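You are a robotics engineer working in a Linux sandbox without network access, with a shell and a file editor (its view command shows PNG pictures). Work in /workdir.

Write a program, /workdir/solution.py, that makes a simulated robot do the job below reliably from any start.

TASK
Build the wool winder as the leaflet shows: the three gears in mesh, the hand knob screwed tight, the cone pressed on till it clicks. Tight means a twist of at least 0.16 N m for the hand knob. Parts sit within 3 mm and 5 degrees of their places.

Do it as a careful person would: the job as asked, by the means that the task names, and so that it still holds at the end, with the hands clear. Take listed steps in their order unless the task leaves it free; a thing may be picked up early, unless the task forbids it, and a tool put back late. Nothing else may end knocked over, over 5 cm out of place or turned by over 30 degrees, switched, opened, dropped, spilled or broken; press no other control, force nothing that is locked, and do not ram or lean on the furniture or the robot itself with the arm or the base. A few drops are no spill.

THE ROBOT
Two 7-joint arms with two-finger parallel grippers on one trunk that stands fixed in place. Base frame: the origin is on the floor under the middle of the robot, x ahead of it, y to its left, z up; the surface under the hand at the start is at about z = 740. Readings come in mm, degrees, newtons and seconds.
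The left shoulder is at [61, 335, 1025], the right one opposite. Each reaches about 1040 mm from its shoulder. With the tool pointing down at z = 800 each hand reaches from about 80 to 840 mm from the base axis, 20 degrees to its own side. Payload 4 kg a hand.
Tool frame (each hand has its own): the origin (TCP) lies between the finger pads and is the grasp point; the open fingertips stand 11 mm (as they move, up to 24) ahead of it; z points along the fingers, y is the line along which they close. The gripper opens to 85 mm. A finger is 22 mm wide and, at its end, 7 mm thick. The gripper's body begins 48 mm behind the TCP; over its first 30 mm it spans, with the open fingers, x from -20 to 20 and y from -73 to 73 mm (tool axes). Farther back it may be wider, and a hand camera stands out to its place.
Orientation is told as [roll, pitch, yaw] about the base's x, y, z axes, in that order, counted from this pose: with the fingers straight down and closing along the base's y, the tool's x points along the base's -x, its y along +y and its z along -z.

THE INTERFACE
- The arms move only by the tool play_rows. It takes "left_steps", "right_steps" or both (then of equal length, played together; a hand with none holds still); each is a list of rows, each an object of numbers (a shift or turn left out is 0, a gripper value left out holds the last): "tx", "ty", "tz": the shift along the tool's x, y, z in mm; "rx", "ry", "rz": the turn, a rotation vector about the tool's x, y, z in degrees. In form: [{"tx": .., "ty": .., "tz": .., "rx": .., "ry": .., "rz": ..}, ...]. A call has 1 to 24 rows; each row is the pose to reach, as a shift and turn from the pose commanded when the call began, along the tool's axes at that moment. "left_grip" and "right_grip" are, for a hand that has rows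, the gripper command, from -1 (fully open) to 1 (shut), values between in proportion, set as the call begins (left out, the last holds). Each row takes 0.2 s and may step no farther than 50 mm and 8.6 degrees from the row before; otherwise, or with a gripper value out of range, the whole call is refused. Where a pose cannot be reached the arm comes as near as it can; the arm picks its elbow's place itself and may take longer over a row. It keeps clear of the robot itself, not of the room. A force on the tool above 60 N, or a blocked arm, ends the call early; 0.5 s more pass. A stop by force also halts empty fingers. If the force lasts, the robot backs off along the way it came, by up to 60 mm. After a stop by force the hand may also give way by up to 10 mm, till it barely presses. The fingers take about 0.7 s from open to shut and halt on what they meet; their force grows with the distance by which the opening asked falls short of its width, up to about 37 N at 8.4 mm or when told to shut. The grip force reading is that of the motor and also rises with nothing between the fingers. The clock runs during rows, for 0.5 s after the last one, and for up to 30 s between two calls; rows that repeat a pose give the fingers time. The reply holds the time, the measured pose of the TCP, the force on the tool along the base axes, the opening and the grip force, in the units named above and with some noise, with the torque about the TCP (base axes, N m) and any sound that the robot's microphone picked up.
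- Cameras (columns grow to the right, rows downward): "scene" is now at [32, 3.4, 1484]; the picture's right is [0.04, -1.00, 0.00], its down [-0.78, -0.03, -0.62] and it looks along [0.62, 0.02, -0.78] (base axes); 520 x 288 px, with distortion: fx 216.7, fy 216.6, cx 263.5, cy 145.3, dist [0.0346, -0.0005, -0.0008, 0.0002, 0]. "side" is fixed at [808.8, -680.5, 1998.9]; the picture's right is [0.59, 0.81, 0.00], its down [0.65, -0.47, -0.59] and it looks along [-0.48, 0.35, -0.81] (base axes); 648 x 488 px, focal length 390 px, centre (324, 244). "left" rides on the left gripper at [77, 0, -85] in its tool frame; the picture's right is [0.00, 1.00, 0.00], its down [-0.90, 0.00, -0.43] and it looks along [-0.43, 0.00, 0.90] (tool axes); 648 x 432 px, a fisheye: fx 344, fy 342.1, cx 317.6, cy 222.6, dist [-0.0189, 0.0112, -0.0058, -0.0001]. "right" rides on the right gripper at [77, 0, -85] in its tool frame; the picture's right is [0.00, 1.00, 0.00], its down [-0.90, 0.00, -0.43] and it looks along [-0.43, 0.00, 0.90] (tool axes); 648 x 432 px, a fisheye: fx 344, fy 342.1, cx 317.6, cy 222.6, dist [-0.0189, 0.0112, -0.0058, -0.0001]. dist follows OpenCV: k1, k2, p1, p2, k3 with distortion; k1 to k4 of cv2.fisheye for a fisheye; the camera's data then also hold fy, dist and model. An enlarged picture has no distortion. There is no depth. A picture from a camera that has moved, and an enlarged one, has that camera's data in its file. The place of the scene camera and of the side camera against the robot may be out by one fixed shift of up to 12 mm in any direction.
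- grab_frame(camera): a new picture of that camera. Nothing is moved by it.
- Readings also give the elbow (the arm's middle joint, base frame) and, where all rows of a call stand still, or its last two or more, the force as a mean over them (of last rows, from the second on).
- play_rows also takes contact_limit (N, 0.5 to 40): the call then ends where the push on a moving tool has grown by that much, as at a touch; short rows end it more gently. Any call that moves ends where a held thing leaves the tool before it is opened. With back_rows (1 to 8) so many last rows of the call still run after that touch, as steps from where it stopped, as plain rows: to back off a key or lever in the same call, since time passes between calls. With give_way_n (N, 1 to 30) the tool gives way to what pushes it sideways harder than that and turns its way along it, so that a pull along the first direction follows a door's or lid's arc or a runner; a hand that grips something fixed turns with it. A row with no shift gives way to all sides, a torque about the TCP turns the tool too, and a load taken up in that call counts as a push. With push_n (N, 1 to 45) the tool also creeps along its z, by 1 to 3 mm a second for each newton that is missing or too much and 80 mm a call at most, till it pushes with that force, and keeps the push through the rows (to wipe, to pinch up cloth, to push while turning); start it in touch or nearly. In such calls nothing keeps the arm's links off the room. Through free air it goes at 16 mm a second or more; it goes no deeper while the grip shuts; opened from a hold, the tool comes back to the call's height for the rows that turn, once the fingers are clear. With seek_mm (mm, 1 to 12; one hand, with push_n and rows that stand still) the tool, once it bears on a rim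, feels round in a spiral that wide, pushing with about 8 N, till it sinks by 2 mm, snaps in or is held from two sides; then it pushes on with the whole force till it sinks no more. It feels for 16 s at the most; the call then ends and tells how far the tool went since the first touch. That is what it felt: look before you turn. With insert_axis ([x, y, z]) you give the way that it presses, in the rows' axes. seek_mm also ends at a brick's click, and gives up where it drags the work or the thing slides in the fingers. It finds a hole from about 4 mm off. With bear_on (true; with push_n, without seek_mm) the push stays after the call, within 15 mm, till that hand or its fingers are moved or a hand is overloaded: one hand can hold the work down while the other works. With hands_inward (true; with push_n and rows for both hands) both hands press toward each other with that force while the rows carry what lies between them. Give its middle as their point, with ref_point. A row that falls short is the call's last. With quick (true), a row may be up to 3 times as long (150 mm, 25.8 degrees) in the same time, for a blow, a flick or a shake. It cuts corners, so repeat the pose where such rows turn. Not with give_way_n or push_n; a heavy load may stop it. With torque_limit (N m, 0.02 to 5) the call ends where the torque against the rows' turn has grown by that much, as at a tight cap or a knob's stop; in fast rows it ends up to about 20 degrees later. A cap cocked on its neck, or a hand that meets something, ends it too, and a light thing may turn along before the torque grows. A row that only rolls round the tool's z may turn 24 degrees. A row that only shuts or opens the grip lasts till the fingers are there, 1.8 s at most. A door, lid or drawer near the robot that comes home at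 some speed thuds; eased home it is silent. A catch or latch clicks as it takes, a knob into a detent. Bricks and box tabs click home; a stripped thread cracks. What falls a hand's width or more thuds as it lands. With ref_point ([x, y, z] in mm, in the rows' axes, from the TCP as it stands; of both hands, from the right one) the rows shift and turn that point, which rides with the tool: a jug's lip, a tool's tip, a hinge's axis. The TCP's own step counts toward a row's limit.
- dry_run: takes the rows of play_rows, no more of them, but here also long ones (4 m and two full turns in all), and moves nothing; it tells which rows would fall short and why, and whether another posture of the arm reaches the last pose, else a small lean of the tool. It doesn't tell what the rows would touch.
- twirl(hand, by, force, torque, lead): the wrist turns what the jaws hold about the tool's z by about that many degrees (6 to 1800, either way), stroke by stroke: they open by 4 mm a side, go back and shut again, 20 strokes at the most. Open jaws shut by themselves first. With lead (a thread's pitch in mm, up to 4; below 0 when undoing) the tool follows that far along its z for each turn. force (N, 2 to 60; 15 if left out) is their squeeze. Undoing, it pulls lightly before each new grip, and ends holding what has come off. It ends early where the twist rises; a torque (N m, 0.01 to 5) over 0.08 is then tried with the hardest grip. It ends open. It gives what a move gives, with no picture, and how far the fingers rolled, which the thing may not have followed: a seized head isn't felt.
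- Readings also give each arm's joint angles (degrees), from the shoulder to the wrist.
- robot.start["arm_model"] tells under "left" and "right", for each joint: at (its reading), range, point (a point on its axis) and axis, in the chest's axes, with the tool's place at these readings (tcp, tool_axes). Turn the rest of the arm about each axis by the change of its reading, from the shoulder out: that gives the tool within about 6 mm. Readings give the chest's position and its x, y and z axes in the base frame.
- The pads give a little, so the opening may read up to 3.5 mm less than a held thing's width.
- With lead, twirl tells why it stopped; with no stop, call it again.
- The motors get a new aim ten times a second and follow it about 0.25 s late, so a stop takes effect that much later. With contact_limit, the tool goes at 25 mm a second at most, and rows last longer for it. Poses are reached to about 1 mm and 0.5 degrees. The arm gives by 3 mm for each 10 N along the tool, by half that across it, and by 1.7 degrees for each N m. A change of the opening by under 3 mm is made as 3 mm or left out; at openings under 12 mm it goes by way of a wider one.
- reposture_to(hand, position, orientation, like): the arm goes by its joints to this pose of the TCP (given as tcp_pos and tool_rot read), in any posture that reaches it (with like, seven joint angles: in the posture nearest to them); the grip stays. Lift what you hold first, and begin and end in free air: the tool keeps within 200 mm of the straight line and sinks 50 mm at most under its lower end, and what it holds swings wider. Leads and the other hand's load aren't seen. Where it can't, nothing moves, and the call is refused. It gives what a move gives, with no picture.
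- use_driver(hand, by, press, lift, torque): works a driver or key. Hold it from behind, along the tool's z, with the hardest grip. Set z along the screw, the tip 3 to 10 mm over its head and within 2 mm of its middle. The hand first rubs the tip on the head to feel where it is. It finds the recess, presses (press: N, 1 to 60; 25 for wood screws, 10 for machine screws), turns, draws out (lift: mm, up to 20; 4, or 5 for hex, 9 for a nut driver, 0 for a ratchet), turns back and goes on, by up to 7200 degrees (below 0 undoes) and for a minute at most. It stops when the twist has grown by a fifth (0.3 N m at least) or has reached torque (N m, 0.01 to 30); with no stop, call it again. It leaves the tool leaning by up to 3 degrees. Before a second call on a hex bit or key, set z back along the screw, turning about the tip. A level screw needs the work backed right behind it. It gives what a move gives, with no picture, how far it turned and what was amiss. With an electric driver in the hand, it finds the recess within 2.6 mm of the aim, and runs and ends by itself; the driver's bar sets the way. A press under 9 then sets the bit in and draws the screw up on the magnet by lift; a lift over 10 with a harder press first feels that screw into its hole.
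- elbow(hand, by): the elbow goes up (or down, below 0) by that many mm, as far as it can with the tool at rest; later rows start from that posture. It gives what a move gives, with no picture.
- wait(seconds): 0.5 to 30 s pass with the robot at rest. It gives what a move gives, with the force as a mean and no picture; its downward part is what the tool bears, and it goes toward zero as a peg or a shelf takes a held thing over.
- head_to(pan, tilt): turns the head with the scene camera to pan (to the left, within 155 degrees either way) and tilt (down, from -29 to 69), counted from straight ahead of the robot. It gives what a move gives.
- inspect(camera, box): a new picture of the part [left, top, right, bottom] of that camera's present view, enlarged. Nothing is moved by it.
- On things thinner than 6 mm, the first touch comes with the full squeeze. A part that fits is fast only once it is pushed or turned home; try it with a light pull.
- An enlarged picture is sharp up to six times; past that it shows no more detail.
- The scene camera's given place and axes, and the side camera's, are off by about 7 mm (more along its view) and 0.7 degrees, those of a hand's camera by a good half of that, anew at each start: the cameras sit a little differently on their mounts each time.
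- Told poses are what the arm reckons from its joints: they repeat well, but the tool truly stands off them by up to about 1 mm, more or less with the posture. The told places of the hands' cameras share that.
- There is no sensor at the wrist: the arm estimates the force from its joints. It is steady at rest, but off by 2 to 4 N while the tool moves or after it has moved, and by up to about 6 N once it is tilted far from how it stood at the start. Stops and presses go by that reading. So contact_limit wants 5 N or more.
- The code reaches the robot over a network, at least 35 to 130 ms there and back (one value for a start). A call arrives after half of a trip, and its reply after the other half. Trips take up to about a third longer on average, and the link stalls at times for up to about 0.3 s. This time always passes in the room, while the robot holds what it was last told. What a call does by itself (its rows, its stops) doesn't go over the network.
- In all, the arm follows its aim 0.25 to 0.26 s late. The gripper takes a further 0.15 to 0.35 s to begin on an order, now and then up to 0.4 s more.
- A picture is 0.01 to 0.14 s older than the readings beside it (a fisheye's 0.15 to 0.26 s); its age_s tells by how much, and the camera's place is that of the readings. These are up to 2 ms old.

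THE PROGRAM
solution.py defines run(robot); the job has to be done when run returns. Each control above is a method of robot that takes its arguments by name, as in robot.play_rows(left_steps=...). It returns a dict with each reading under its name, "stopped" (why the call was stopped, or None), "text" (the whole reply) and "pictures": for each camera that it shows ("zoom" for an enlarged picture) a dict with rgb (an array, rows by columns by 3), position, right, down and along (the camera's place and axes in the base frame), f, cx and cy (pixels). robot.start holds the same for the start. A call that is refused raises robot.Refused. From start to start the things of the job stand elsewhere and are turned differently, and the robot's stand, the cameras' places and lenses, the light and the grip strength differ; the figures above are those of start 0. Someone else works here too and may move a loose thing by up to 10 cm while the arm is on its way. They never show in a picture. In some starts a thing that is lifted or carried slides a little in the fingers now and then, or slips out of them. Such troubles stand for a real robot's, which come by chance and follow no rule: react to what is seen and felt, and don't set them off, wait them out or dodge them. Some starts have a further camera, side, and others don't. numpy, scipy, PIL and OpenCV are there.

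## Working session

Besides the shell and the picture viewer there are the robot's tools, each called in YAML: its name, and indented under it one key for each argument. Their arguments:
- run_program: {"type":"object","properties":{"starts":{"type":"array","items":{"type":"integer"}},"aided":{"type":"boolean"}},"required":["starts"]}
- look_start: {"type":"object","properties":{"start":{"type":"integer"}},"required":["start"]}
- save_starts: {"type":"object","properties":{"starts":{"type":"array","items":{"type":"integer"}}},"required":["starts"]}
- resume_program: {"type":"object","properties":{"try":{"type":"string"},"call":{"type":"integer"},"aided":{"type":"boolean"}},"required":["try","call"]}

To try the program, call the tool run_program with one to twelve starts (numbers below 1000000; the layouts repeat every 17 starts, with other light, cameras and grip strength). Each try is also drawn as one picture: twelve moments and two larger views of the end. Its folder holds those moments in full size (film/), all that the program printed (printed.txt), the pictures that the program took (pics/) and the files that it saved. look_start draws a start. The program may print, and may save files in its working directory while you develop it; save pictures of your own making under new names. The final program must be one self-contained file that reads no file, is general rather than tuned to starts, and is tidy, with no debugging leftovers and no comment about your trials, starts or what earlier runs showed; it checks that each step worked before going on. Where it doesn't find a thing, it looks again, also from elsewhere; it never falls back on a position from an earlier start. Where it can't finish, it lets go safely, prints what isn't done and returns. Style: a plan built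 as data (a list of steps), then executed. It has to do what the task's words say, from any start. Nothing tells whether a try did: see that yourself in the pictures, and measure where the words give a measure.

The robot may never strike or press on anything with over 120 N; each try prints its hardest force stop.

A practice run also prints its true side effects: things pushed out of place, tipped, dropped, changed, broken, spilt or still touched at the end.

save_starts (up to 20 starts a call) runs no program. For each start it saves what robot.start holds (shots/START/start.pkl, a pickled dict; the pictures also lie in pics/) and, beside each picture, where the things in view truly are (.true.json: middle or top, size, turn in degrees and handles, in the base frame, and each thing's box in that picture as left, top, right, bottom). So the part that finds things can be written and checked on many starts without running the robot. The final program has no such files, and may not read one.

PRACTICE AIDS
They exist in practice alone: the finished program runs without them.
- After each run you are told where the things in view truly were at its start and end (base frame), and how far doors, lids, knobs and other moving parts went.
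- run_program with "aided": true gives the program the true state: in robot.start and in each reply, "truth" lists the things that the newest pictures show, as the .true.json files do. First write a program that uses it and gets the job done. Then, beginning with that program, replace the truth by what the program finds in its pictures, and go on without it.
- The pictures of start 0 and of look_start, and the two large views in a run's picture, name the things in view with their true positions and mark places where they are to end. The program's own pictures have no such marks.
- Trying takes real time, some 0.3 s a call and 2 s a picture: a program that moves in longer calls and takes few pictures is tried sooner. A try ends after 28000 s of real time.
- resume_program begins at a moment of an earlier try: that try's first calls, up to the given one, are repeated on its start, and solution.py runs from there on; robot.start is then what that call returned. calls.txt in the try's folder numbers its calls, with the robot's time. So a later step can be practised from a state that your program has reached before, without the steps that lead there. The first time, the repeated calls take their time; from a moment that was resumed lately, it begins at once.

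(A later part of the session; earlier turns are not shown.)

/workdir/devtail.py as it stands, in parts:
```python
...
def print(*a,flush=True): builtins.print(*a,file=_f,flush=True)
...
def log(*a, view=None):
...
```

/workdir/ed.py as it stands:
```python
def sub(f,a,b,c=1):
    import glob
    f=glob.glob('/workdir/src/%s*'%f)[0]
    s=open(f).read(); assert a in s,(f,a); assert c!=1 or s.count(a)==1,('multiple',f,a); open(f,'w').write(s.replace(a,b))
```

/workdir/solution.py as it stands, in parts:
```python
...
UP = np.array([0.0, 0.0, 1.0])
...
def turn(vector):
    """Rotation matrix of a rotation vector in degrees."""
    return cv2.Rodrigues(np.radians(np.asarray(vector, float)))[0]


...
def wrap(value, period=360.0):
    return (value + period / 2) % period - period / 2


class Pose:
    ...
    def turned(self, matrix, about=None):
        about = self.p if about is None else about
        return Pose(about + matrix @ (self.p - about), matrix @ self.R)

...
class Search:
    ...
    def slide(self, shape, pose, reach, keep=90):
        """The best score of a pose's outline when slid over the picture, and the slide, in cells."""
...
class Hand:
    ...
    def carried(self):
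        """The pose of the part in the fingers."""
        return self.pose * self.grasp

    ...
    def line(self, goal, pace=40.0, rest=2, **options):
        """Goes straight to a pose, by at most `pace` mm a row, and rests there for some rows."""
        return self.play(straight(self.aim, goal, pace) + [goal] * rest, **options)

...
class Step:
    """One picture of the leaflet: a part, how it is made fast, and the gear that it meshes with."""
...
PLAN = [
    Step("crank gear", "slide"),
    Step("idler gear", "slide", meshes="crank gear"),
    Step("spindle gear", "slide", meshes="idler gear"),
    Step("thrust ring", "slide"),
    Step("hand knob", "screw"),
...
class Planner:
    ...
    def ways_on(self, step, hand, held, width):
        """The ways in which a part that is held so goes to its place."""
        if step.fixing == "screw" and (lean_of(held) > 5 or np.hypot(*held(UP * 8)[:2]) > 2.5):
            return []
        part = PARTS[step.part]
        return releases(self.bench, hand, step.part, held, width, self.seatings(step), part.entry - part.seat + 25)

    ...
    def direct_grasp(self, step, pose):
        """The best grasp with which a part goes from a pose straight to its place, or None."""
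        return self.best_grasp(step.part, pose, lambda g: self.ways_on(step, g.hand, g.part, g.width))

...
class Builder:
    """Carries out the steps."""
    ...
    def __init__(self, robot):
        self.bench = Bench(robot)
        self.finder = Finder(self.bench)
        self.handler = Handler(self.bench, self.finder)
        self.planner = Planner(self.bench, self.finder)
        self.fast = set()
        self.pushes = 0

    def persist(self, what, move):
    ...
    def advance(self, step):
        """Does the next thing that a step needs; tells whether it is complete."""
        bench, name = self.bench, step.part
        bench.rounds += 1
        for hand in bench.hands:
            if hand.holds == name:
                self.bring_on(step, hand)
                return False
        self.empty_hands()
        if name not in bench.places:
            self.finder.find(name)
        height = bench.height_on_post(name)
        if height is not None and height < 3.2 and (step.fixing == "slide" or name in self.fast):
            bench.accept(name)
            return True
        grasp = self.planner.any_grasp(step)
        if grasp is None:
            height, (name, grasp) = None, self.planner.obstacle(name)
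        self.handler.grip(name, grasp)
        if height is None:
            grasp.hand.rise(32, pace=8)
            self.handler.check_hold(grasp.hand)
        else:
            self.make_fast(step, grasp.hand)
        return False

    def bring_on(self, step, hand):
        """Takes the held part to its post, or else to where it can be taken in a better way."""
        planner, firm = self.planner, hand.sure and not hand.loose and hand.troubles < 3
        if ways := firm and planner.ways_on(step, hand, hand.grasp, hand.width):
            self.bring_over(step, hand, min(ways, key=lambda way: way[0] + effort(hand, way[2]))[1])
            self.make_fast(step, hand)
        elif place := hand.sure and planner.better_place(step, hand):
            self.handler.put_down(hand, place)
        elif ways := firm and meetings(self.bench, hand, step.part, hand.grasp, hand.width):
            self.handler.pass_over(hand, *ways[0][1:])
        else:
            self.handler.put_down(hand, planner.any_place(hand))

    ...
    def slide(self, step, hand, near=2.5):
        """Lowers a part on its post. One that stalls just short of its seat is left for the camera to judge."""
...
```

View /workdir/v/all214.png

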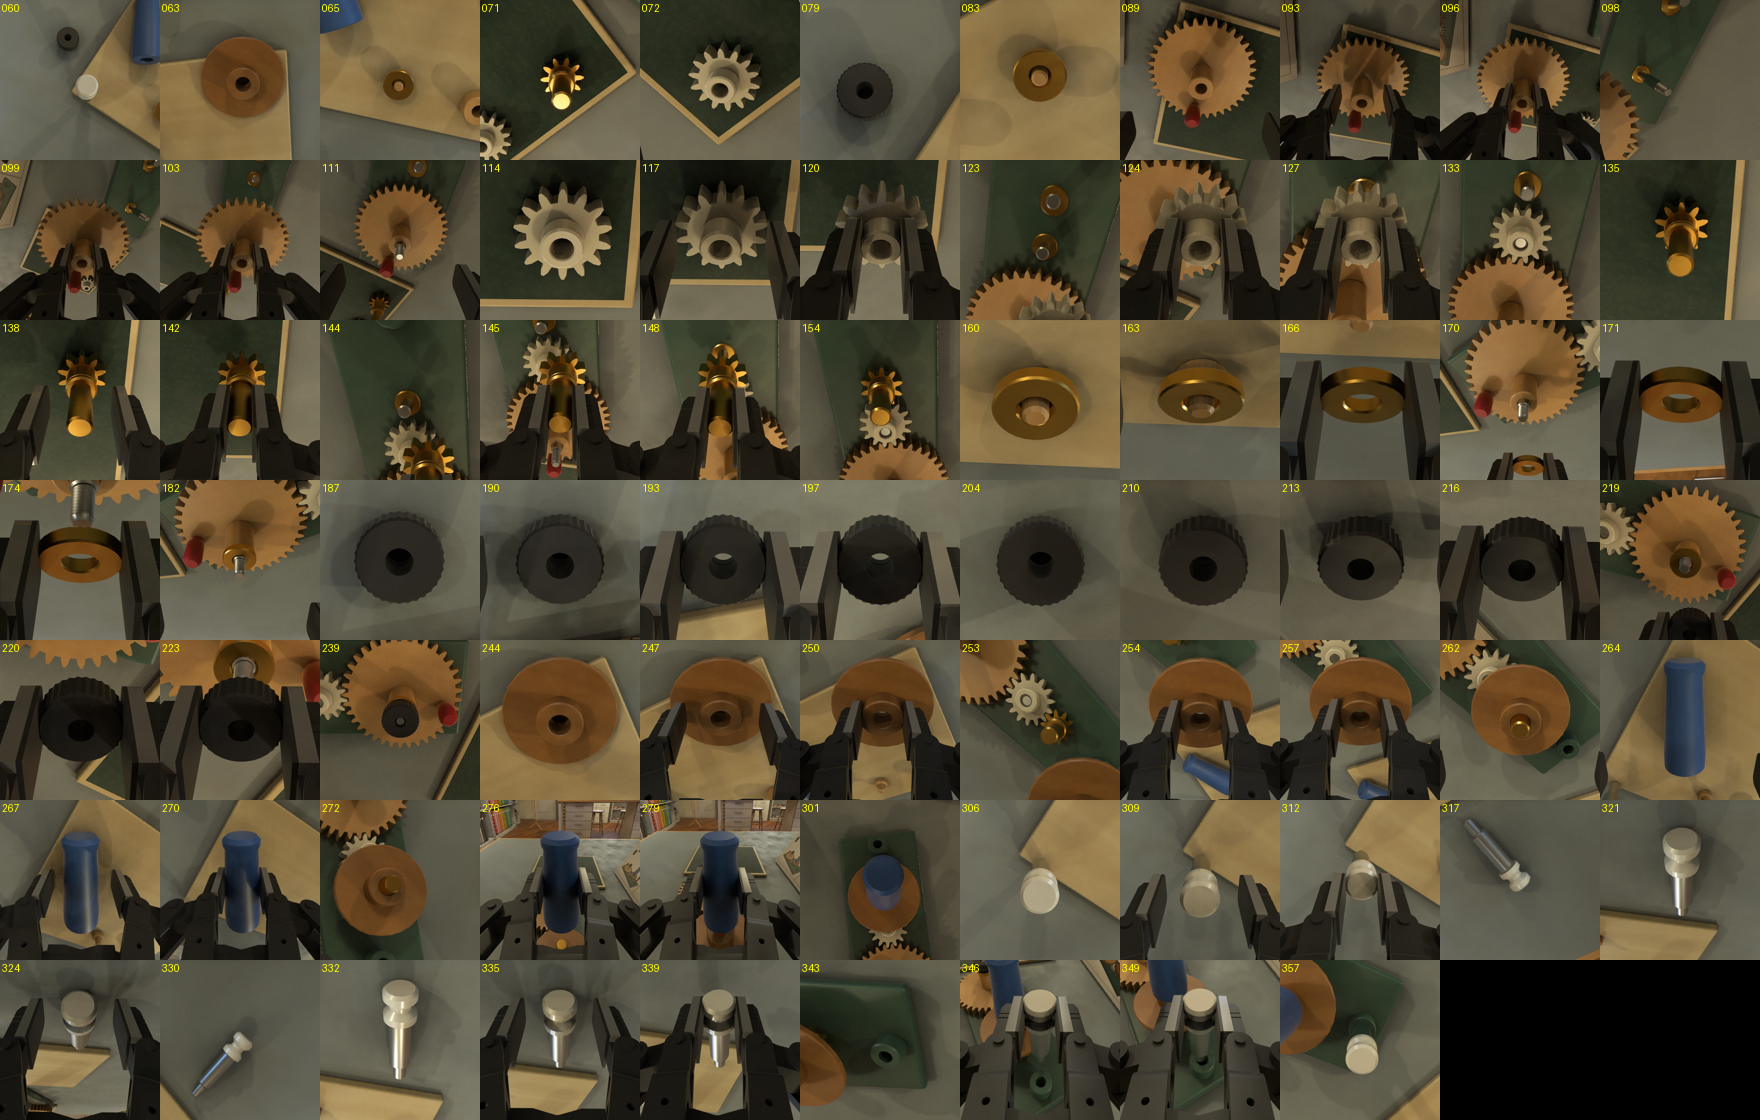

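```bash
cd /workdir && cp solution.py final_v1.py && rm -rf src_v3 && cp -r src src_v3 && cat build.sh ed.py && grep -n "def turn_to_handle" -A22 solution.py && grep -n "    def line" -A22 solution.py && grep -n "    def take" -A8 solution.py && cat >> devtail.py <<'E'
STEPS=1
del PLAN[STEPS:]
_mf=Builder.make_fast
def _mf2(s,step,hand):
    b=s.bench.places['base'].yaw
    if step.part=='crank gear': log('YAW before', wrap(hand.carried.yaw-b), 'true', wrap(_T['crank gear']['yaw']-_T['base']['yaw']))
    _mf(s,step,hand)
    if step.part=='crank gear' and step.part in s.bench.places: log('YAW after', wrap(s.bench.places[step.part].yaw-b), 'true', wrap(_T['crank gear']['yaw']-_T['base']['yaw']))
Builder.make_fast=_mf2
E
./build.sh
```

```text
#!/bin/sh
cd /workdir; cat src/*.py ${1:-devtail.py} > solution.py; python3 -m py_compile solution.py
def sub(f,a,b,c=1):
    import glob
    f=glob.glob('/workdir/src/%s*'%f)[0]
    s=open(f).read(); assert a in s,(f,a); assert c!=1 or s.count(a)==1,('multiple',f,a); open(f,'w').write(s.replace(a,b))
724:def turn_to_handle(pose, view):
725-    """The crank gear's pose, turned by whole teeth so that its red handle lies where the view shows it."""
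726-    gear = SHAPES["crank gear"]
727-    handle = gear.solids[-1].at + np.outer(np.arange(22, 42, 4), UP)
728-
729-    def redness(turned):
730-        tone = cv2.remap(view.tone, view.project(turned(handle)).astype(np.float32)[None], None, cv2.INTER_LINEAR)[0]
731-        return np.mean(tone[:, 0] + tone[:, 2] - 2 * tone[:, 1])
732-
733-    turns = [pose * Pose(R=turn(UP * 360 * k / gear.teeth)) for k in range(gear.teeth)]
734-    reds = np.array([redness(turned) for turned in turns])
735-    return turns[int(np.argmax(np.roll(reds, 1) + 1.5 * reds + np.roll(reds, -1)))]
736-
737-
738-def off_colour(name, pose, view):
739-    """A malus for a pose at which the view does not show the part's tint."""
740-    points = pose(SHAPES[name].cloud[::3])
741-    points = points[view.shows(points)]
742-    if len(points) == 0:
743-        return 1.0
744-    tone = cv2.remap(view.tone, view.project(points).astype(np.float32)[None], None, cv2.INTER_LINEAR)[0]
745-    mean, spread = TINTS[name]
746-    return 0.3 * max(np.max(np.abs(np.median(tone[:, ::2] - tone[:, 1:2], 0) - mean) / spread) - 1, 0)
1142:    def line(self, goal, pace=40.0, rest=2, **options):
1143-        """Goes straight to a pose, by at most `pace` mm a row, and rests there for some rows."""
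1144-        return self.play(straight(self.aim, goal, pace) + [goal] * rest, **options)
1145-
1146-    def glide(self, goal, **options):
1147-        """As line, where nothing should stop it."""
1148-        stopped = self.line(goal, **options)
1149-        if stopped:
1150-            raise Trouble(f"the {self.side} hand was stopped: {stopped}")
1151-
1152-    def rise(self, by, pace=15.0, **options):
1153-        return self.line(self.aim.shifted(UP * by), pace, **options)
1154-
1155-    def back_off(self, by):
1156-        return self.line(self.aim.shifted(-by * self.aim.axis), pace=15)
1157-
1158-    def set_gap(self, gap):
1159-        self.play([self.aim] * 3, grip=gap)
1160-
1161-    def twirl(self, **arguments):
1162-        reply = self.link.call("twirl", hand=self.side, **arguments)
1163-        self.aim = self.pose
1164-        return reply["stopped"] or ""
1038:    def take(self, name, pose):
1039-        """Notes that the fingers have shut on a part."""
1040-        self.holds, self.grasp, self.width = name, self.pose.inverse() * pose, self.gap
1041-        self.first_depth, self.best_match, self.sure, self.troubles = self.depth, 0.0, True, 0
1042-
1043-    @property
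1044-    def gap(self):
1045-        return self.link.reading[self.side + "_finger_gap"]
1046-
```

run_program:
  starts: [214,215,101]
  aided: true

```text
start 214: the program ran to its end; ended at 209 s after 89 calls; force stops 0; side effects: none; picture: runs/031_start214/film.png
truly, at the start (base frame, mm): winder base middle [672.0, -59.0, 779.0], turned 107.0 degrees; large crank gear middle [588.0, -273.0, 769.0], turned 92.0 degrees; idler gear middle [730.0, -350.0, 760.0], turned 90.0 degrees; spindle gear middle [730.0, -260.0, 778.0], turned 90.0 degrees; thrust ring middle [666.0, 291.0, 757.0], turned 87.0 degrees; platter middle [594.0, 168.0, 758.0], turned 131.0 degrees; yarn guide middle [758.0, 323.0, 789.0], turned -84.0 degrees; hand knob middle [814.0, 270.0, 748.0], turned 76.0 degrees; winding cone middle [738.0, 211.0, 764.0], turned -62.0 degrees; wool winder leaflet middle [396.0, -88.0, 873.0], turned 93.0 degrees; winder parts board middle [663.0, 236.0, 752.0], turned 87.0 degrees; gear board middle [660.0, -305.0, 744.0], turned 90.0 degrees
truly, at the end (base frame, mm): winder base middle [672.0, -59.0, 779.0], turned 107.0 degrees; large crank gear middle [692.0, -124.0, 777.0], turned 98.0 degrees; idler gear middle [730.0, -350.0, 760.0], turned 90.0 degrees; spindle gear middle [730.0, -260.0, 778.0], turned 90.0 degrees; thrust ring middle [666.0, 291.0, 757.0], turned 87.0 degrees; platter middle [594.0, 168.0, 758.0], turned 131.0 degrees; yarn guide middle [758.0, 323.0, 789.0], turned -84.0 degrees; hand knob middle [814.0, 270.0, 748.0], turned 76.0 degrees; winding cone middle [738.0, 211.0, 764.0], turned -62.0 degrees
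VERDICT [('idler gear', 304), ('spindle gear', 253), ('thrust ring', 418), ('hand knob', 417), ('platter', 200), ('winding cone', 256), ('yarn guide', 301)]

start 215: the program ran to its end; ended at 198 s after 82 calls; force stops 0; side effects: none; picture: runs/031_start215/film.png
truly, at the start (base frame, mm): winder base middle [571.0, 87.0, 779.0], turned -47.0 degrees; large crank gear middle [623.0, 425.0, 769.0], turned 97.0 degrees; idler gear middle [510.0, 421.0, 760.0], turned 131.0 degrees; spindle gear middle [502.0, 267.0, 778.0], turned -119.0 degrees; thrust ring middle [587.0, -238.0, 757.0], turned -94.0 degrees; platter middle [594.0, -143.0, 758.0], turned 110.0 degrees; yarn guide middle [687.0, -260.0, 789.0], turned -116.0 degrees; hand knob middle [493.0, -255.0, 756.0], turned -133.0 degrees; winding cone middle [454.0, -155.0, 760.0], turned -118.0 degrees; gear board middle [580.0, 350.0, 744.0], turned -93.0 degrees; winder parts board middle [591.0, -183.0, 752.0], turned -94.0 degrees; wool winder leaflet middle [844.0, 139.0, 873.0], turned -83.0 degrees
truly, at the end (base frame, mm): winder base middle [571.0, 87.0, 779.0], turned -47.0 degrees; large crank gear middle [525.0, 137.0, 777.0], turned -69.0 degrees; idler gear middle [510.0, 421.0, 760.0], turned 131.0 degrees; spindle gear middle [502.0, 267.0, 778.0], turned -119.0 degrees; thrust ring middle [587.0, -238.0, 757.0], turned -94.0 degrees; platter middle [594.0, -143.0, 758.0], turned 110.0 degrees; yarn guide middle [687.0, -260.0, 789.0], turned -116.0 degrees; hand knob middle [493.0, -255.0, 756.0], turned -133.0 degrees; winding cone middle [454.0, -155.0, 760.0], turned -118.0 degrees; gear board middle [580.0, 350.0, 744.0], turned -93.0 degrees
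VERDICT [('idler gear', 346), ('spindle gear', 234), ('thrust ring', 382), ('hand knob', 397), ('platter', 202), ('winding cone', 272), ('yarn guide', 269)]

start 101: the program ran to its end; ended at 251 s after 102 calls; force stops 0; side effects: none; picture: runs/031_start101/film.png
truly, at the start (base frame, mm): winder base middle [734.0, 43.0, 779.0], turned -82.0 degrees; large crank gear middle [738.0, 302.0, 769.0], turned 126.0 degrees; idler gear middle [605.0, 340.0, 760.0], turned 79.0 degrees; spindle gear middle [608.0, 241.0, 778.0], turned -19.0 degrees; thrust ring middle [705.0, -290.0, 757.0], turned -86.0 degrees; platter middle [729.0, -196.0, 758.0], turned 105.0 degrees; yarn guide middle [747.0, -323.0, 789.0], turned -6.0 degrees; hand knob middle [527.0, -236.0, 748.0], turned 123.0 degrees; winding cone middle [638.0, -194.0, 793.0], turned -86.0 degrees; winder parts board middle [701.0, -235.0, 752.0], turned -86.0 degrees; gear board middle [698.0, 309.0, 744.0], turned -99.0 degrees
truly, at the end (base frame, mm): winder base middle [734.0, 43.0, 779.0], turned -82.0 degrees; large crank gear middle [725.0, 110.0, 777.0], turned -84.0 degrees; idler gear middle [605.0, 340.0, 760.0], turned 79.0 degrees; spindle gear middle [608.0, 241.0, 778.0], turned -19.0 degrees; thrust ring middle [705.0, -290.0, 757.0], turned -86.0 degrees; platter middle [729.0, -196.0, 758.0], turned 105.0 degrees; yarn guide middle [747.0, -323.0, 789.0], turned -6.0 degrees; hand knob middle [527.0, -236.0, 748.0], turned 123.0 degrees; winding cone middle [638.0, -194.0, 793.0], turned -86.0 degrees
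VERDICT [('idler gear', 331), ('spindle gear', 275), ('thrust ring', 403), ('hand knob', 403), ('platter', 200), ('winding cone', 226), ('yarn guide', 257)]
crank gear: it has slipped out of the fingers
```

```bash
cd /workdir && for s in 214 215 101; do echo == $s; sed -n '/grasp crank/,$p' runs/031_start$s/log.txt | cut -c1-200 | head -40; done; sed -n '/def slide/,/def screw/p' src/85*.py
```

```text
== 214
#111 c63 t161 grasp crank gear right ('end', 19, 0, 0) [-75.    -0.07  -0.01] 48.0 0.65 None 
#112 c68 t174   level 0.36 0.45 0.76 0.76 
#113 c68 t174 confirm crank gear [ 587.74 -272.28  748.27] 0.17 [ 0.18  0.83 -0.05] 0.76  |err [-0.  1.  0.] tilt 0
#114 c71 t179   level 0.38 0.4 0.76 0.75 
#115 c71 t179 confirm crank gear [ 587.46 -271.88  748.41] 0.17 [-0.28  0.4   0.14] 0.76  |err [-1.  1.  0.] tilt 0
#116 c72 t182 gap 23.1 24.0 [ 0.66 -0.34 -0.43] 
#117 c74 t184 held [ 0.73 -0.01 43.02] [-0.12  0.13  0.05] [ 0.03 -0.22  0.13] 0.76 23.1 23.02 
#118 c76 t187 base [672.31 -59.17 739.79] 107.35 [ 1.32  0.5  -0.21] 0.43  |err [ 0. -0. -0.] tilt 0
#119 c77 t187 held [ 0.85  0.01 43.33] [-0.01  0.05  0.03] [ 0.04 -0.02  0.01] 0.73 23.1 22.7 
#120 c80 t190 held [ 0.43  0.19 42.91] [ 0.05  0.   -0.02] [-0.    0.03  0.05] 0.76 23.1 23.06 
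#121 c80 t190 YAW before 0.01 true 1.0 
#122 c82 t198 lower 0.39 [ 0.   1.4 -0.1] 22.5 stopped in row 11 (right hand): the force on the tool change 
#123 c86 t202 base [671.98 -58.58 739.57] 107.06 [-0.34  0.59 -0.43] 0.54  |err [-0.  0. -0.] tilt 0
#124 c86 t202 POST crank gear [-0.25  0.14  0.24] 0.38 0.52 0.8 1  |err [-1.  1.  0.] tilt 0
#125 c86 t202 YAW after -9.78 true -9.0 
crank gear: in place
VERDICT {'crank gear': np.float64(0.5), 'idler gear': np.float64(304.3), 'spindle gear': np.float64(252.8), 'thrust ring': np.float64(417.6), 'hand knob': np.float64(417.0), 'platter': np.float64(200.
CPU 32 s, calls 89, t 209, rss 350 MB
== 215
#82 c56 t143 grasp crank gear left ('end', 19, 0, 0) [-120.     -0.09   -0.04] 48.0 0.95 None 
#83 c60 t157   level 0.47 0.38 0.79 0.77 
#84 c60 t157 confirm crank gear [622.58 426.71 748.38] 0.21 [0.77 0.22 0.12] 0.79  |err [-0.  2.  0.] tilt 0
#85 c63 t163   level 0.47 0.54 0.77 0.77 
#86 c63 t163 confirm crank gear [623.18 426.92 748.54] 0.2 [0.6  0.22 0.16] 0.77  |err [0. 2. 1.] tilt 0
#87 c64 t166 gap 23.7 24.0 [-0.82 -0.03  0.34] 
#88 c66 t167 held [-0.1  -0.1  43.25] [-0.18 -0.6   0.09] [ 0.29 -0.2   0.12] 0.77 23.7 22.81 
#89 c69 t175 base [570.06  88.99 739.88] -47.21 [-0.56 -0.36 -0.12] 0.42  |err [-1.  2. -0.] tilt 0
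#90 c70 t175   slid? 0.27 0.8 [0.12 0.32 0.04] [-0.14  0.13 -6.35] 
#91 c70 t175 held [-1.85  0.77 43.24] [0.12 0.32 0.04] [-0.14  0.13 -6.35] 0.8 23.7 22.83 
#92 c73 t178 held [-1.57  0.73 43.57] [ 0.09 -0.07  0.05] [0.03 0.03 0.08] 0.82 23.7 22.49 
#93 c73 t178 YAW before 0.01 true -10.0 
#94 c75 t186 lower 0.33 [ 0.5 -0.1 -0.1] 22.4 stopped in row 12 (left hand): the force on the tool changed 
#95 c79 t191 base [570.25  88.89 739.98] -46.97 [ 0.18 -0.1  -0.02] 0.48  |err [-1.  2. -0.] tilt 0
#96 c79 t191 POST crank gear [0.3  0.07 0.57] 0.48 -1.94 0.78 1  |err [-1.  1.  1.] tilt 0
#97 c79 t191 YAW after -21.7 true -22.0 
crank gear: in place
VERDICT {'crank gear': np.float64(0.6), 'idler gear': np.float64(346.0), 'spindle gear': np.float64(233.8), 'thrust ring': np.float64(382.0), 'hand knob': np.float64(396.6), 'platter': np.float64(201.
CPU 28 s, calls 82, t 198, rss 340 MB
== 101
#92 c63 t167 grasp crank gear left ('end', 19, 0, 0) [75.    0.08 -0.08] 48.0 0.66 None 
#93 c68 t181   level 0.13 0.93 0.76 0.75 
#94 c68 t181 confirm crank gear [737.21 301.22 748.62] 0.13 [ 0.43 -0.43 -0.11] 0.76  |err [-1. -1.  1.] tilt 0
#95 c71 t187   level 0.26 0.72 0.74 0.74 
#96 c71 t187 confirm crank gear [737.06 300.94 748.55] 0.12 [-0.14 -0.27 -0.07] 0.74  |err [-1. -1.  1.] tilt 0
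#97 c72 t189 gap 24.0 24.0 [-0.17  0.35  0.33] 
   ! play_rows ['stopped in row 6 (left hand): the held thing left the tool; the commanded pose is now the measured one']
crank gear: it has slipped out of the fingers
#98 c77 t196   cand crank gear [736.45 303.3  770.42] 0.3 0.75 543.0 17.84 
#99 c77 t196   cand crank gear [736.45 303.3  770.42] 0.3 0.75 543.0 17.84 
#100 c77 t196   cand crank gear [736.49 303.42 740.48] 179.72 0.5 222.08 14.76 
#101 c77 t196   cand crank gear [736.45 303.3  770.42] 0.3 0.75 543.0 17.84 
#102 c77 t196 spot crank gear [732. 324. 760.] [736.45 303.3  770.42] 0.3 0.75  |err [-1.  0.  1.] tilt 0
#103 c77 t196   level 0.3 1.42 0.75 0.7 
#104 c77 t196 grasp crank gear left ('end', 19, 0, 0) [90.   -0.08 -0.03] 48.0 0.98 None 
#105 c79 t203   level 0.27 1.06 0.76 0.76 
#106 c79 t203 confirm crank gear [736.31 302.91 748.68] 0.15 [-0.24 -0.59 -0.08] 0.76  |err [-1. -0.  1.] tilt 0
#107 c82 t209   level 0.26 0.76 0.76 0.75 
#108 c82 t209 confirm crank gear [736.44 302.83 748.58] 0.13 [ 0.12 -0.09 -0.1 ] 0.76  |err [-1. -0.  1.] tilt 0
#109 c83 t212 gap 24.0 24.0 [-0.05 -0.03  0.2 ] 
#110 c85 t214 held [ 0.05  0.82 43.08] [-0.08  0.68 -0.04] [-0.16 -0.09 -0.02] 0.72 24.0 22.8 
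#111 c88 t221 base [733.45  43.41 740.13] -82.66 [ 0.13 -0.24  0.13] 0.39  |err [-1.  0.  0.] tilt 0
#112 c89 t221   slid? 0.64 0.64 [-0.19 -0.07  0.2 ] [-0.    0.08 -0.01] 
#113 c89 t221 held [ 0.4  -0.72 43.01] [-0.18 -0.06  0.2 ] [-0.    0.08 -0.01] 0.64 24.0 23.12 
#114 c92 t225   slid? 0.62 0.62 [ 0.02  0.07 -0.12] [-0.   -0.05 -0.01] 
#115 c92 t225 held [ 0.52 -0.78 43.03] [ 0.02  0.06 -0.12] [-0.   -0.06 -0.01] 0.62 24.0 22.79 
#116 c92 t225 YAW before 0.17 true 0.0 
#117 c93 t228 lower 47.98 [-0.8  1.   0.3] 24.0 stopped in row 14 (left hand): the force on the tool changed 
#118 c94 t236 seek 0.37 [0.  1.  0.5] 23.5 
#119 c95 t238 lower 0.37 [-2.1  1.4  6.6] 23.5 None 
#120 c99 t243 base [733.11  44.04 740.17] -82.59 [-0.34  0.63  0.17] 0.4  |err [-1.  1.  0.] tilt 0
#121 c99 t243 POST crank gear [0.21 0.11 0.71] 0.3 -1.36 0.77 1  |err [-0.  1.  1.] tilt 0
#122 c99 t243 YAW after -1.28 true -2.0 
crank gear: in place
VERDICT {'crank gear': np.float64(0.4), 'idler gear': np.float64(331.1), 'spindle gear': np.float64(275.0), 'thrust ring': np.float64(402.7), 'hand knob': np.float64(403.4), 'platter': np.float64(199.
CPU 34 s, calls 102, t 251, rss 391 MB
    def slide(self, step, hand, near=2.5):
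        """Lowers a part on its post. One that stalls just short of its seat is left for the camera to judge."""
        part, pitch = PARTS[step.part], 360 / max(SHAPES[step.part].teeth, 1)
        twists, searches = [k * pitch / 6 for k in (1, -2, 3, -4, 5, -3)], 2
        while True:
            self.lower(hand, part.rest)
            if self.height(hand) < part.rest + near:
                return
            if step.meshes and self.height(hand) < 14 and twists:
                lifted = hand.aim.shifted(UP * 3.5)
                hand.play([lifted] * 2)
                hand.line(lifted.turned(turn(UP * twists.pop(0)), hand.carried.p))
            elif searches:
                searches -= 1
                self.feel_in(hand)
            elif self.height(hand) < min(part.rest + 7, part.entry - part.seat - 3):
                return
            else:
                raise Trouble("it does not go on")

    def screw(self, step, hand):
```

```bash
cd /workdir && python3 - <<'E'
from ed import sub
sub('8', '', '', 0) if False else None
import glob
f=[g for g in glob.glob('src/*.py') if 'Step("crank gear", "slide")' in open(g).read()][0]; print(f)
p=f.split('/')[1][:2]
sub(p,'Step("crank gear", "slide")','Step("crank gear", "point")')
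sub('85','''        self.pushes = 0
''','''        self.pushes = self.corrections = 0
''')
sub('85','''height < 3.2 and (step.fixing == "slide" or name in self.fast):''','''height < 3.2 and self.finished(step):''')
sub('85','''    def bring_on(self, step, hand):''','''    def finished(self, step):
        """Whether a seated part needs nothing more. One that points askew is set right where that can be done."""
        if step.fixing != "point":
            return step.fixing == "slide" or step.part in self.fast
        pose = self.bench.places[step.part]
        if abs(wrap(pose.yaw - self.bench.places["base"].yaw)) < 2.5:
            return True
        self.corrections += 1
        return self.corrections > 3 or self.planner.direct_grasp(step, pose) is None

    def bring_on(self, step, hand):''')
sub('85','''    def screw(self, step, hand):''','''    def point(self, step, hand):
        """Slides a part on, and turns it on its post toward the way that it points on the leaflet."""
        self.slide(step, hand)
        for _, pose, _ in self.planner.ways_on(step, hand, hand.grasp, hand.width)[:1]:
            angle = np.clip(wrap(pose.yaw - hand.carried.yaw), -60, 60)
            if abs(angle) > 2:
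                hand.line(hand.aim.turned(turn(UP * angle), hand.carried.p), contact_limit=8)

    def screw(self, step, hand):''')
E
grep -n "fixing" src/*.py; grep -n "def wrap" -A3 src/*.py; grep -n "def turned" -A6 src/*.py; grep -n "^def straight" -A12 src/*.py; grep -n "    def play" -A32 solution.py | sed -n 1,60p; ./build.sh
```

```text
src/85_build.py
src/85_build.py:9:    fixing: str
src/85_build.py:47:        if step.fixing == "screw" and (lean_of(held) > 5 or np.hypot(*held(UP * 8)[:2]) > 2.5):
src/85_build.py:231:        if step.fixing != "point":
src/85_build.py:232:            return step.fixing == "slide" or step.part in self.fast
src/85_build.py:280:        getattr(self, step.fixing)(step, hand)
src/00_head.py:69:def wrap(value, period=360.0):
src/00_head.py-70-    return (value + period / 2) % period - period / 2
src/00_head.py-71-
src/00_head.py-72-
src/00_head.py:95:    def turned(self, matrix, about=None):
src/00_head.py-96-        about = self.p if about is None else about
src/00_head.py-97-        return Pose(about + matrix @ (self.p - about), matrix @ self.R)
src/00_head.py-98-
src/00_head.py-99-    @property
src/00_head.py-100-    def axis(self):
src/00_head.py-101-        return self.R[:, 2]
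src/45_arm.py:273:def straight(start, goal, pace):
src/45_arm.py-274-    """The poses of the rows from one pose to another."""
src/45_arm.py-275-    change = turn_of(goal.R @ start.R.T)
src/45_arm.py-276-    count = max(1, math.ceil(np.linalg.norm(goal.p - start.p) / pace), math.ceil(np.linalg.norm(change) / 7.5))
src/45_arm.py-277-    shares = np.arange(1, count + 1) / count
src/45_arm.py-278-    return [Pose(start.p + (goal.p - start.p) * share, turn(change * share) @ start.R) for share in shares]
src/45_arm.py-279-
src/45_arm.py-280-
src/45_arm.py-281-class Link:
src/45_arm.py-282-    """The robot with its latest readings."""
src/45_arm.py-283-
src/45_arm.py-284-    def __init__(self, robot):
src/45_arm.py-285-        self.robot, self.reading, self.sounds = robot, dict(robot.start), []
1119:    def play(self, poses, grip=None, **options):
1120-        """Runs through the poses, a row each; tells why it stopped, if it did."""
1121-        stopped = None
1122-        if grip is not None:
1123-            options[self.side + "_grip"] = float(np.clip(1 - 2 * grip / OPEN, -1, 1))
1124-        for first in range(0, len(poses), 20):
1125-            stretch = poses[first:first + 20]
1126-            rows = [self.aim.inverse() * pose for pose in stretch]
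1127-            options[self.side + "_steps"] = [dict(zip(ROW, np.r_[row.p, turn_of(row.R)].tolist())) for row in rows]
1128-            stopped = self.link.call("play_rows", **options)["stopped"]
1129-            self.aim = stretch[-1]
1130-            if stopped or "push_n" in options or "give_way_n" in options or self.off(self.aim) > 8:
1131-                self.aim = self.pose
1132-                break
1133-        return stopped
1134-
1135-    def off(self, goal):
1136-        """How far the tool is from a pose, a degree counting as two millimetres."""
1137-        error = goal.inverse() * self.pose
1138-        return max(np.linalg.norm(error.p), 2 * np.linalg.norm(turn_of(error.R)))
1139-
1140-    def line(self, goal, pace=40.0, rest=2, **options):
1141-        """Goes straight to a pose, by at most `pace` mm a row, and rests there for some rows."""
1142-        return self.play(straight(self.aim, goal, pace) + [goal] * rest, **options)
1143-
1144-    def glide(self, goal, **options):
1145-        """As line, where nothing should stop it."""
1146-        stopped = self.line(goal, **options)
1147-        if stopped:
1148-            raise Trouble(f"the {self.side} hand was stopped: {stopped}")
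1149-
1150-    def rise(self, by, pace=15.0, **options):
1151-        return self.line(self.aim.shifted(UP * by), pace, **options)
```

run_program:
  starts: [214,215]
  aided: true

```text
start 214: the program ran to its end; ended at 230 s after 102 calls; force stops 0; side effects: none; picture: runs/032_start214/film.png
truly, at the start (base frame, mm): winder base middle [672.0, -59.0, 779.0], turned 107.0 degrees; large crank gear middle [588.0, -273.0, 769.0], turned 92.0 degrees; idler gear middle [730.0, -350.0, 760.0], turned 90.0 degrees; spindle gear middle [730.0, -260.0, 778.0], turned 90.0 degrees; thrust ring middle [666.0, 291.0, 757.0], turned 87.0 degrees; platter middle [594.0, 168.0, 758.0], turned 131.0 degrees; yarn guide middle [758.0, 323.0, 789.0], turned -84.0 degrees; hand knob middle [814.0, 270.0, 748.0], turned 76.0 degrees; winding cone middle [738.0, 211.0, 764.0], turned -62.0 degrees; wool winder leaflet middle [396.0, -88.0, 873.0], turned 93.0 degrees; winder parts board middle [663.0, 236.0, 752.0], turned 87.0 degrees; gear board middle [660.0, -305.0, 744.0], turned 90.0 degrees
truly, at the end (base frame, mm): winder base middle [672.0, -59.0, 779.0], turned 107.0 degrees; large crank gear middle [693.0, -124.0, 777.0], turned 107.0 degrees; idler gear middle [730.0, -350.0, 760.0], turned 90.0 degrees; spindle gear middle [730.0, -260.0, 778.0], turned 90.0 degrees; thrust ring middle [666.0, 291.0, 757.0], turned 87.0 degrees; platter middle [594.0, 168.0, 758.0], turned 131.0 degrees; yarn guide middle [758.0, 323.0, 789.0], turned -84.0 degrees; hand knob middle [814.0, 270.0, 748.0], turned 76.0 degrees; winding cone middle [738.0, 211.0, 764.0], turned -62.0 degrees
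VERDICT [('idler gear', 304), ('spindle gear', 253), ('thrust ring', 418), ('hand knob', 417), ('platter', 200), ('winding cone', 256), ('yarn guide', 301)]

start 215: the program ran to its end; ended at 193 s after 82 calls; force stops 0; side effects: none; picture: runs/032_start215/film.png
truly, at the start (base frame, mm): winder base middle [571.0, 87.0, 779.0], turned -47.0 degrees; large crank gear middle [623.0, 425.0, 769.0], turned 97.0 degrees; idler gear middle [510.0, 421.0, 760.0], turned 131.0 degrees; spindle gear middle [502.0, 267.0, 778.0], turned -119.0 degrees; thrust ring middle [587.0, -238.0, 757.0], turned -94.0 degrees; platter middle [594.0, -143.0, 758.0], turned 110.0 degrees; yarn guide middle [687.0, -260.0, 789.0], turned -116.0 degrees; hand knob middle [493.0, -255.0, 756.0], turned -133.0 degrees; winding cone middle [454.0, -155.0, 760.0], turned -118.0 degrees; gear board middle [580.0, 350.0, 744.0], turned -93.0 degrees; winder parts board middle [591.0, -183.0, 752.0], turned -94.0 degrees; wool winder leaflet middle [844.0, 139.0, 873.0], turned -83.0 degrees
truly, at the end (base frame, mm): winder base middle [571.0, 87.0, 779.0], turned -47.0 degrees; large crank gear middle [525.0, 138.0, 777.0], turned -48.0 degrees; idler gear middle [510.0, 421.0, 760.0], turned 131.0 degrees; spindle gear middle [502.0, 267.0, 778.0], turned -119.0 degrees; thrust ring middle [587.0, -238.0, 757.0], turned -94.0 degrees; platter middle [594.0, -143.0, 758.0], turned 110.0 degrees; yarn guide middle [687.0, -260.0, 789.0], turned -116.0 degrees; hand knob middle [493.0, -255.0, 756.0], turned -133.0 degrees; winding cone middle [454.0, -155.0, 760.0], turned -118.0 degrees; gear board middle [580.0, 350.0, 744.0], turned -93.0 degrees
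VERDICT [('idler gear', 346), ('spindle gear', 234), ('thrust ring', 382), ('hand knob', 397), ('platter', 202), ('winding cone', 272), ('yarn guide', 269)]
```

```bash
cd /workdir && sed -i 's/^STEPS=1/STEPS=3/' devtail.py && cat >> devtail.py <<'E'
SKEW=True
_pt=Builder.point; _sk=[]
def _pt2(s,step,hand):
    _pt(s,step,hand)
    if SKEW and not _sk:
        _sk.append(1); a=_rng[0].choice([-1,1])*_rng[0].uniform(5,35); log('SKEW',a)
        hand.line(hand.aim.turned(turn(UP*a),hand.carried.p),contact_limit=8)
Builder.point=_pt2
E
./build.sh
```

```text
(no output)
```

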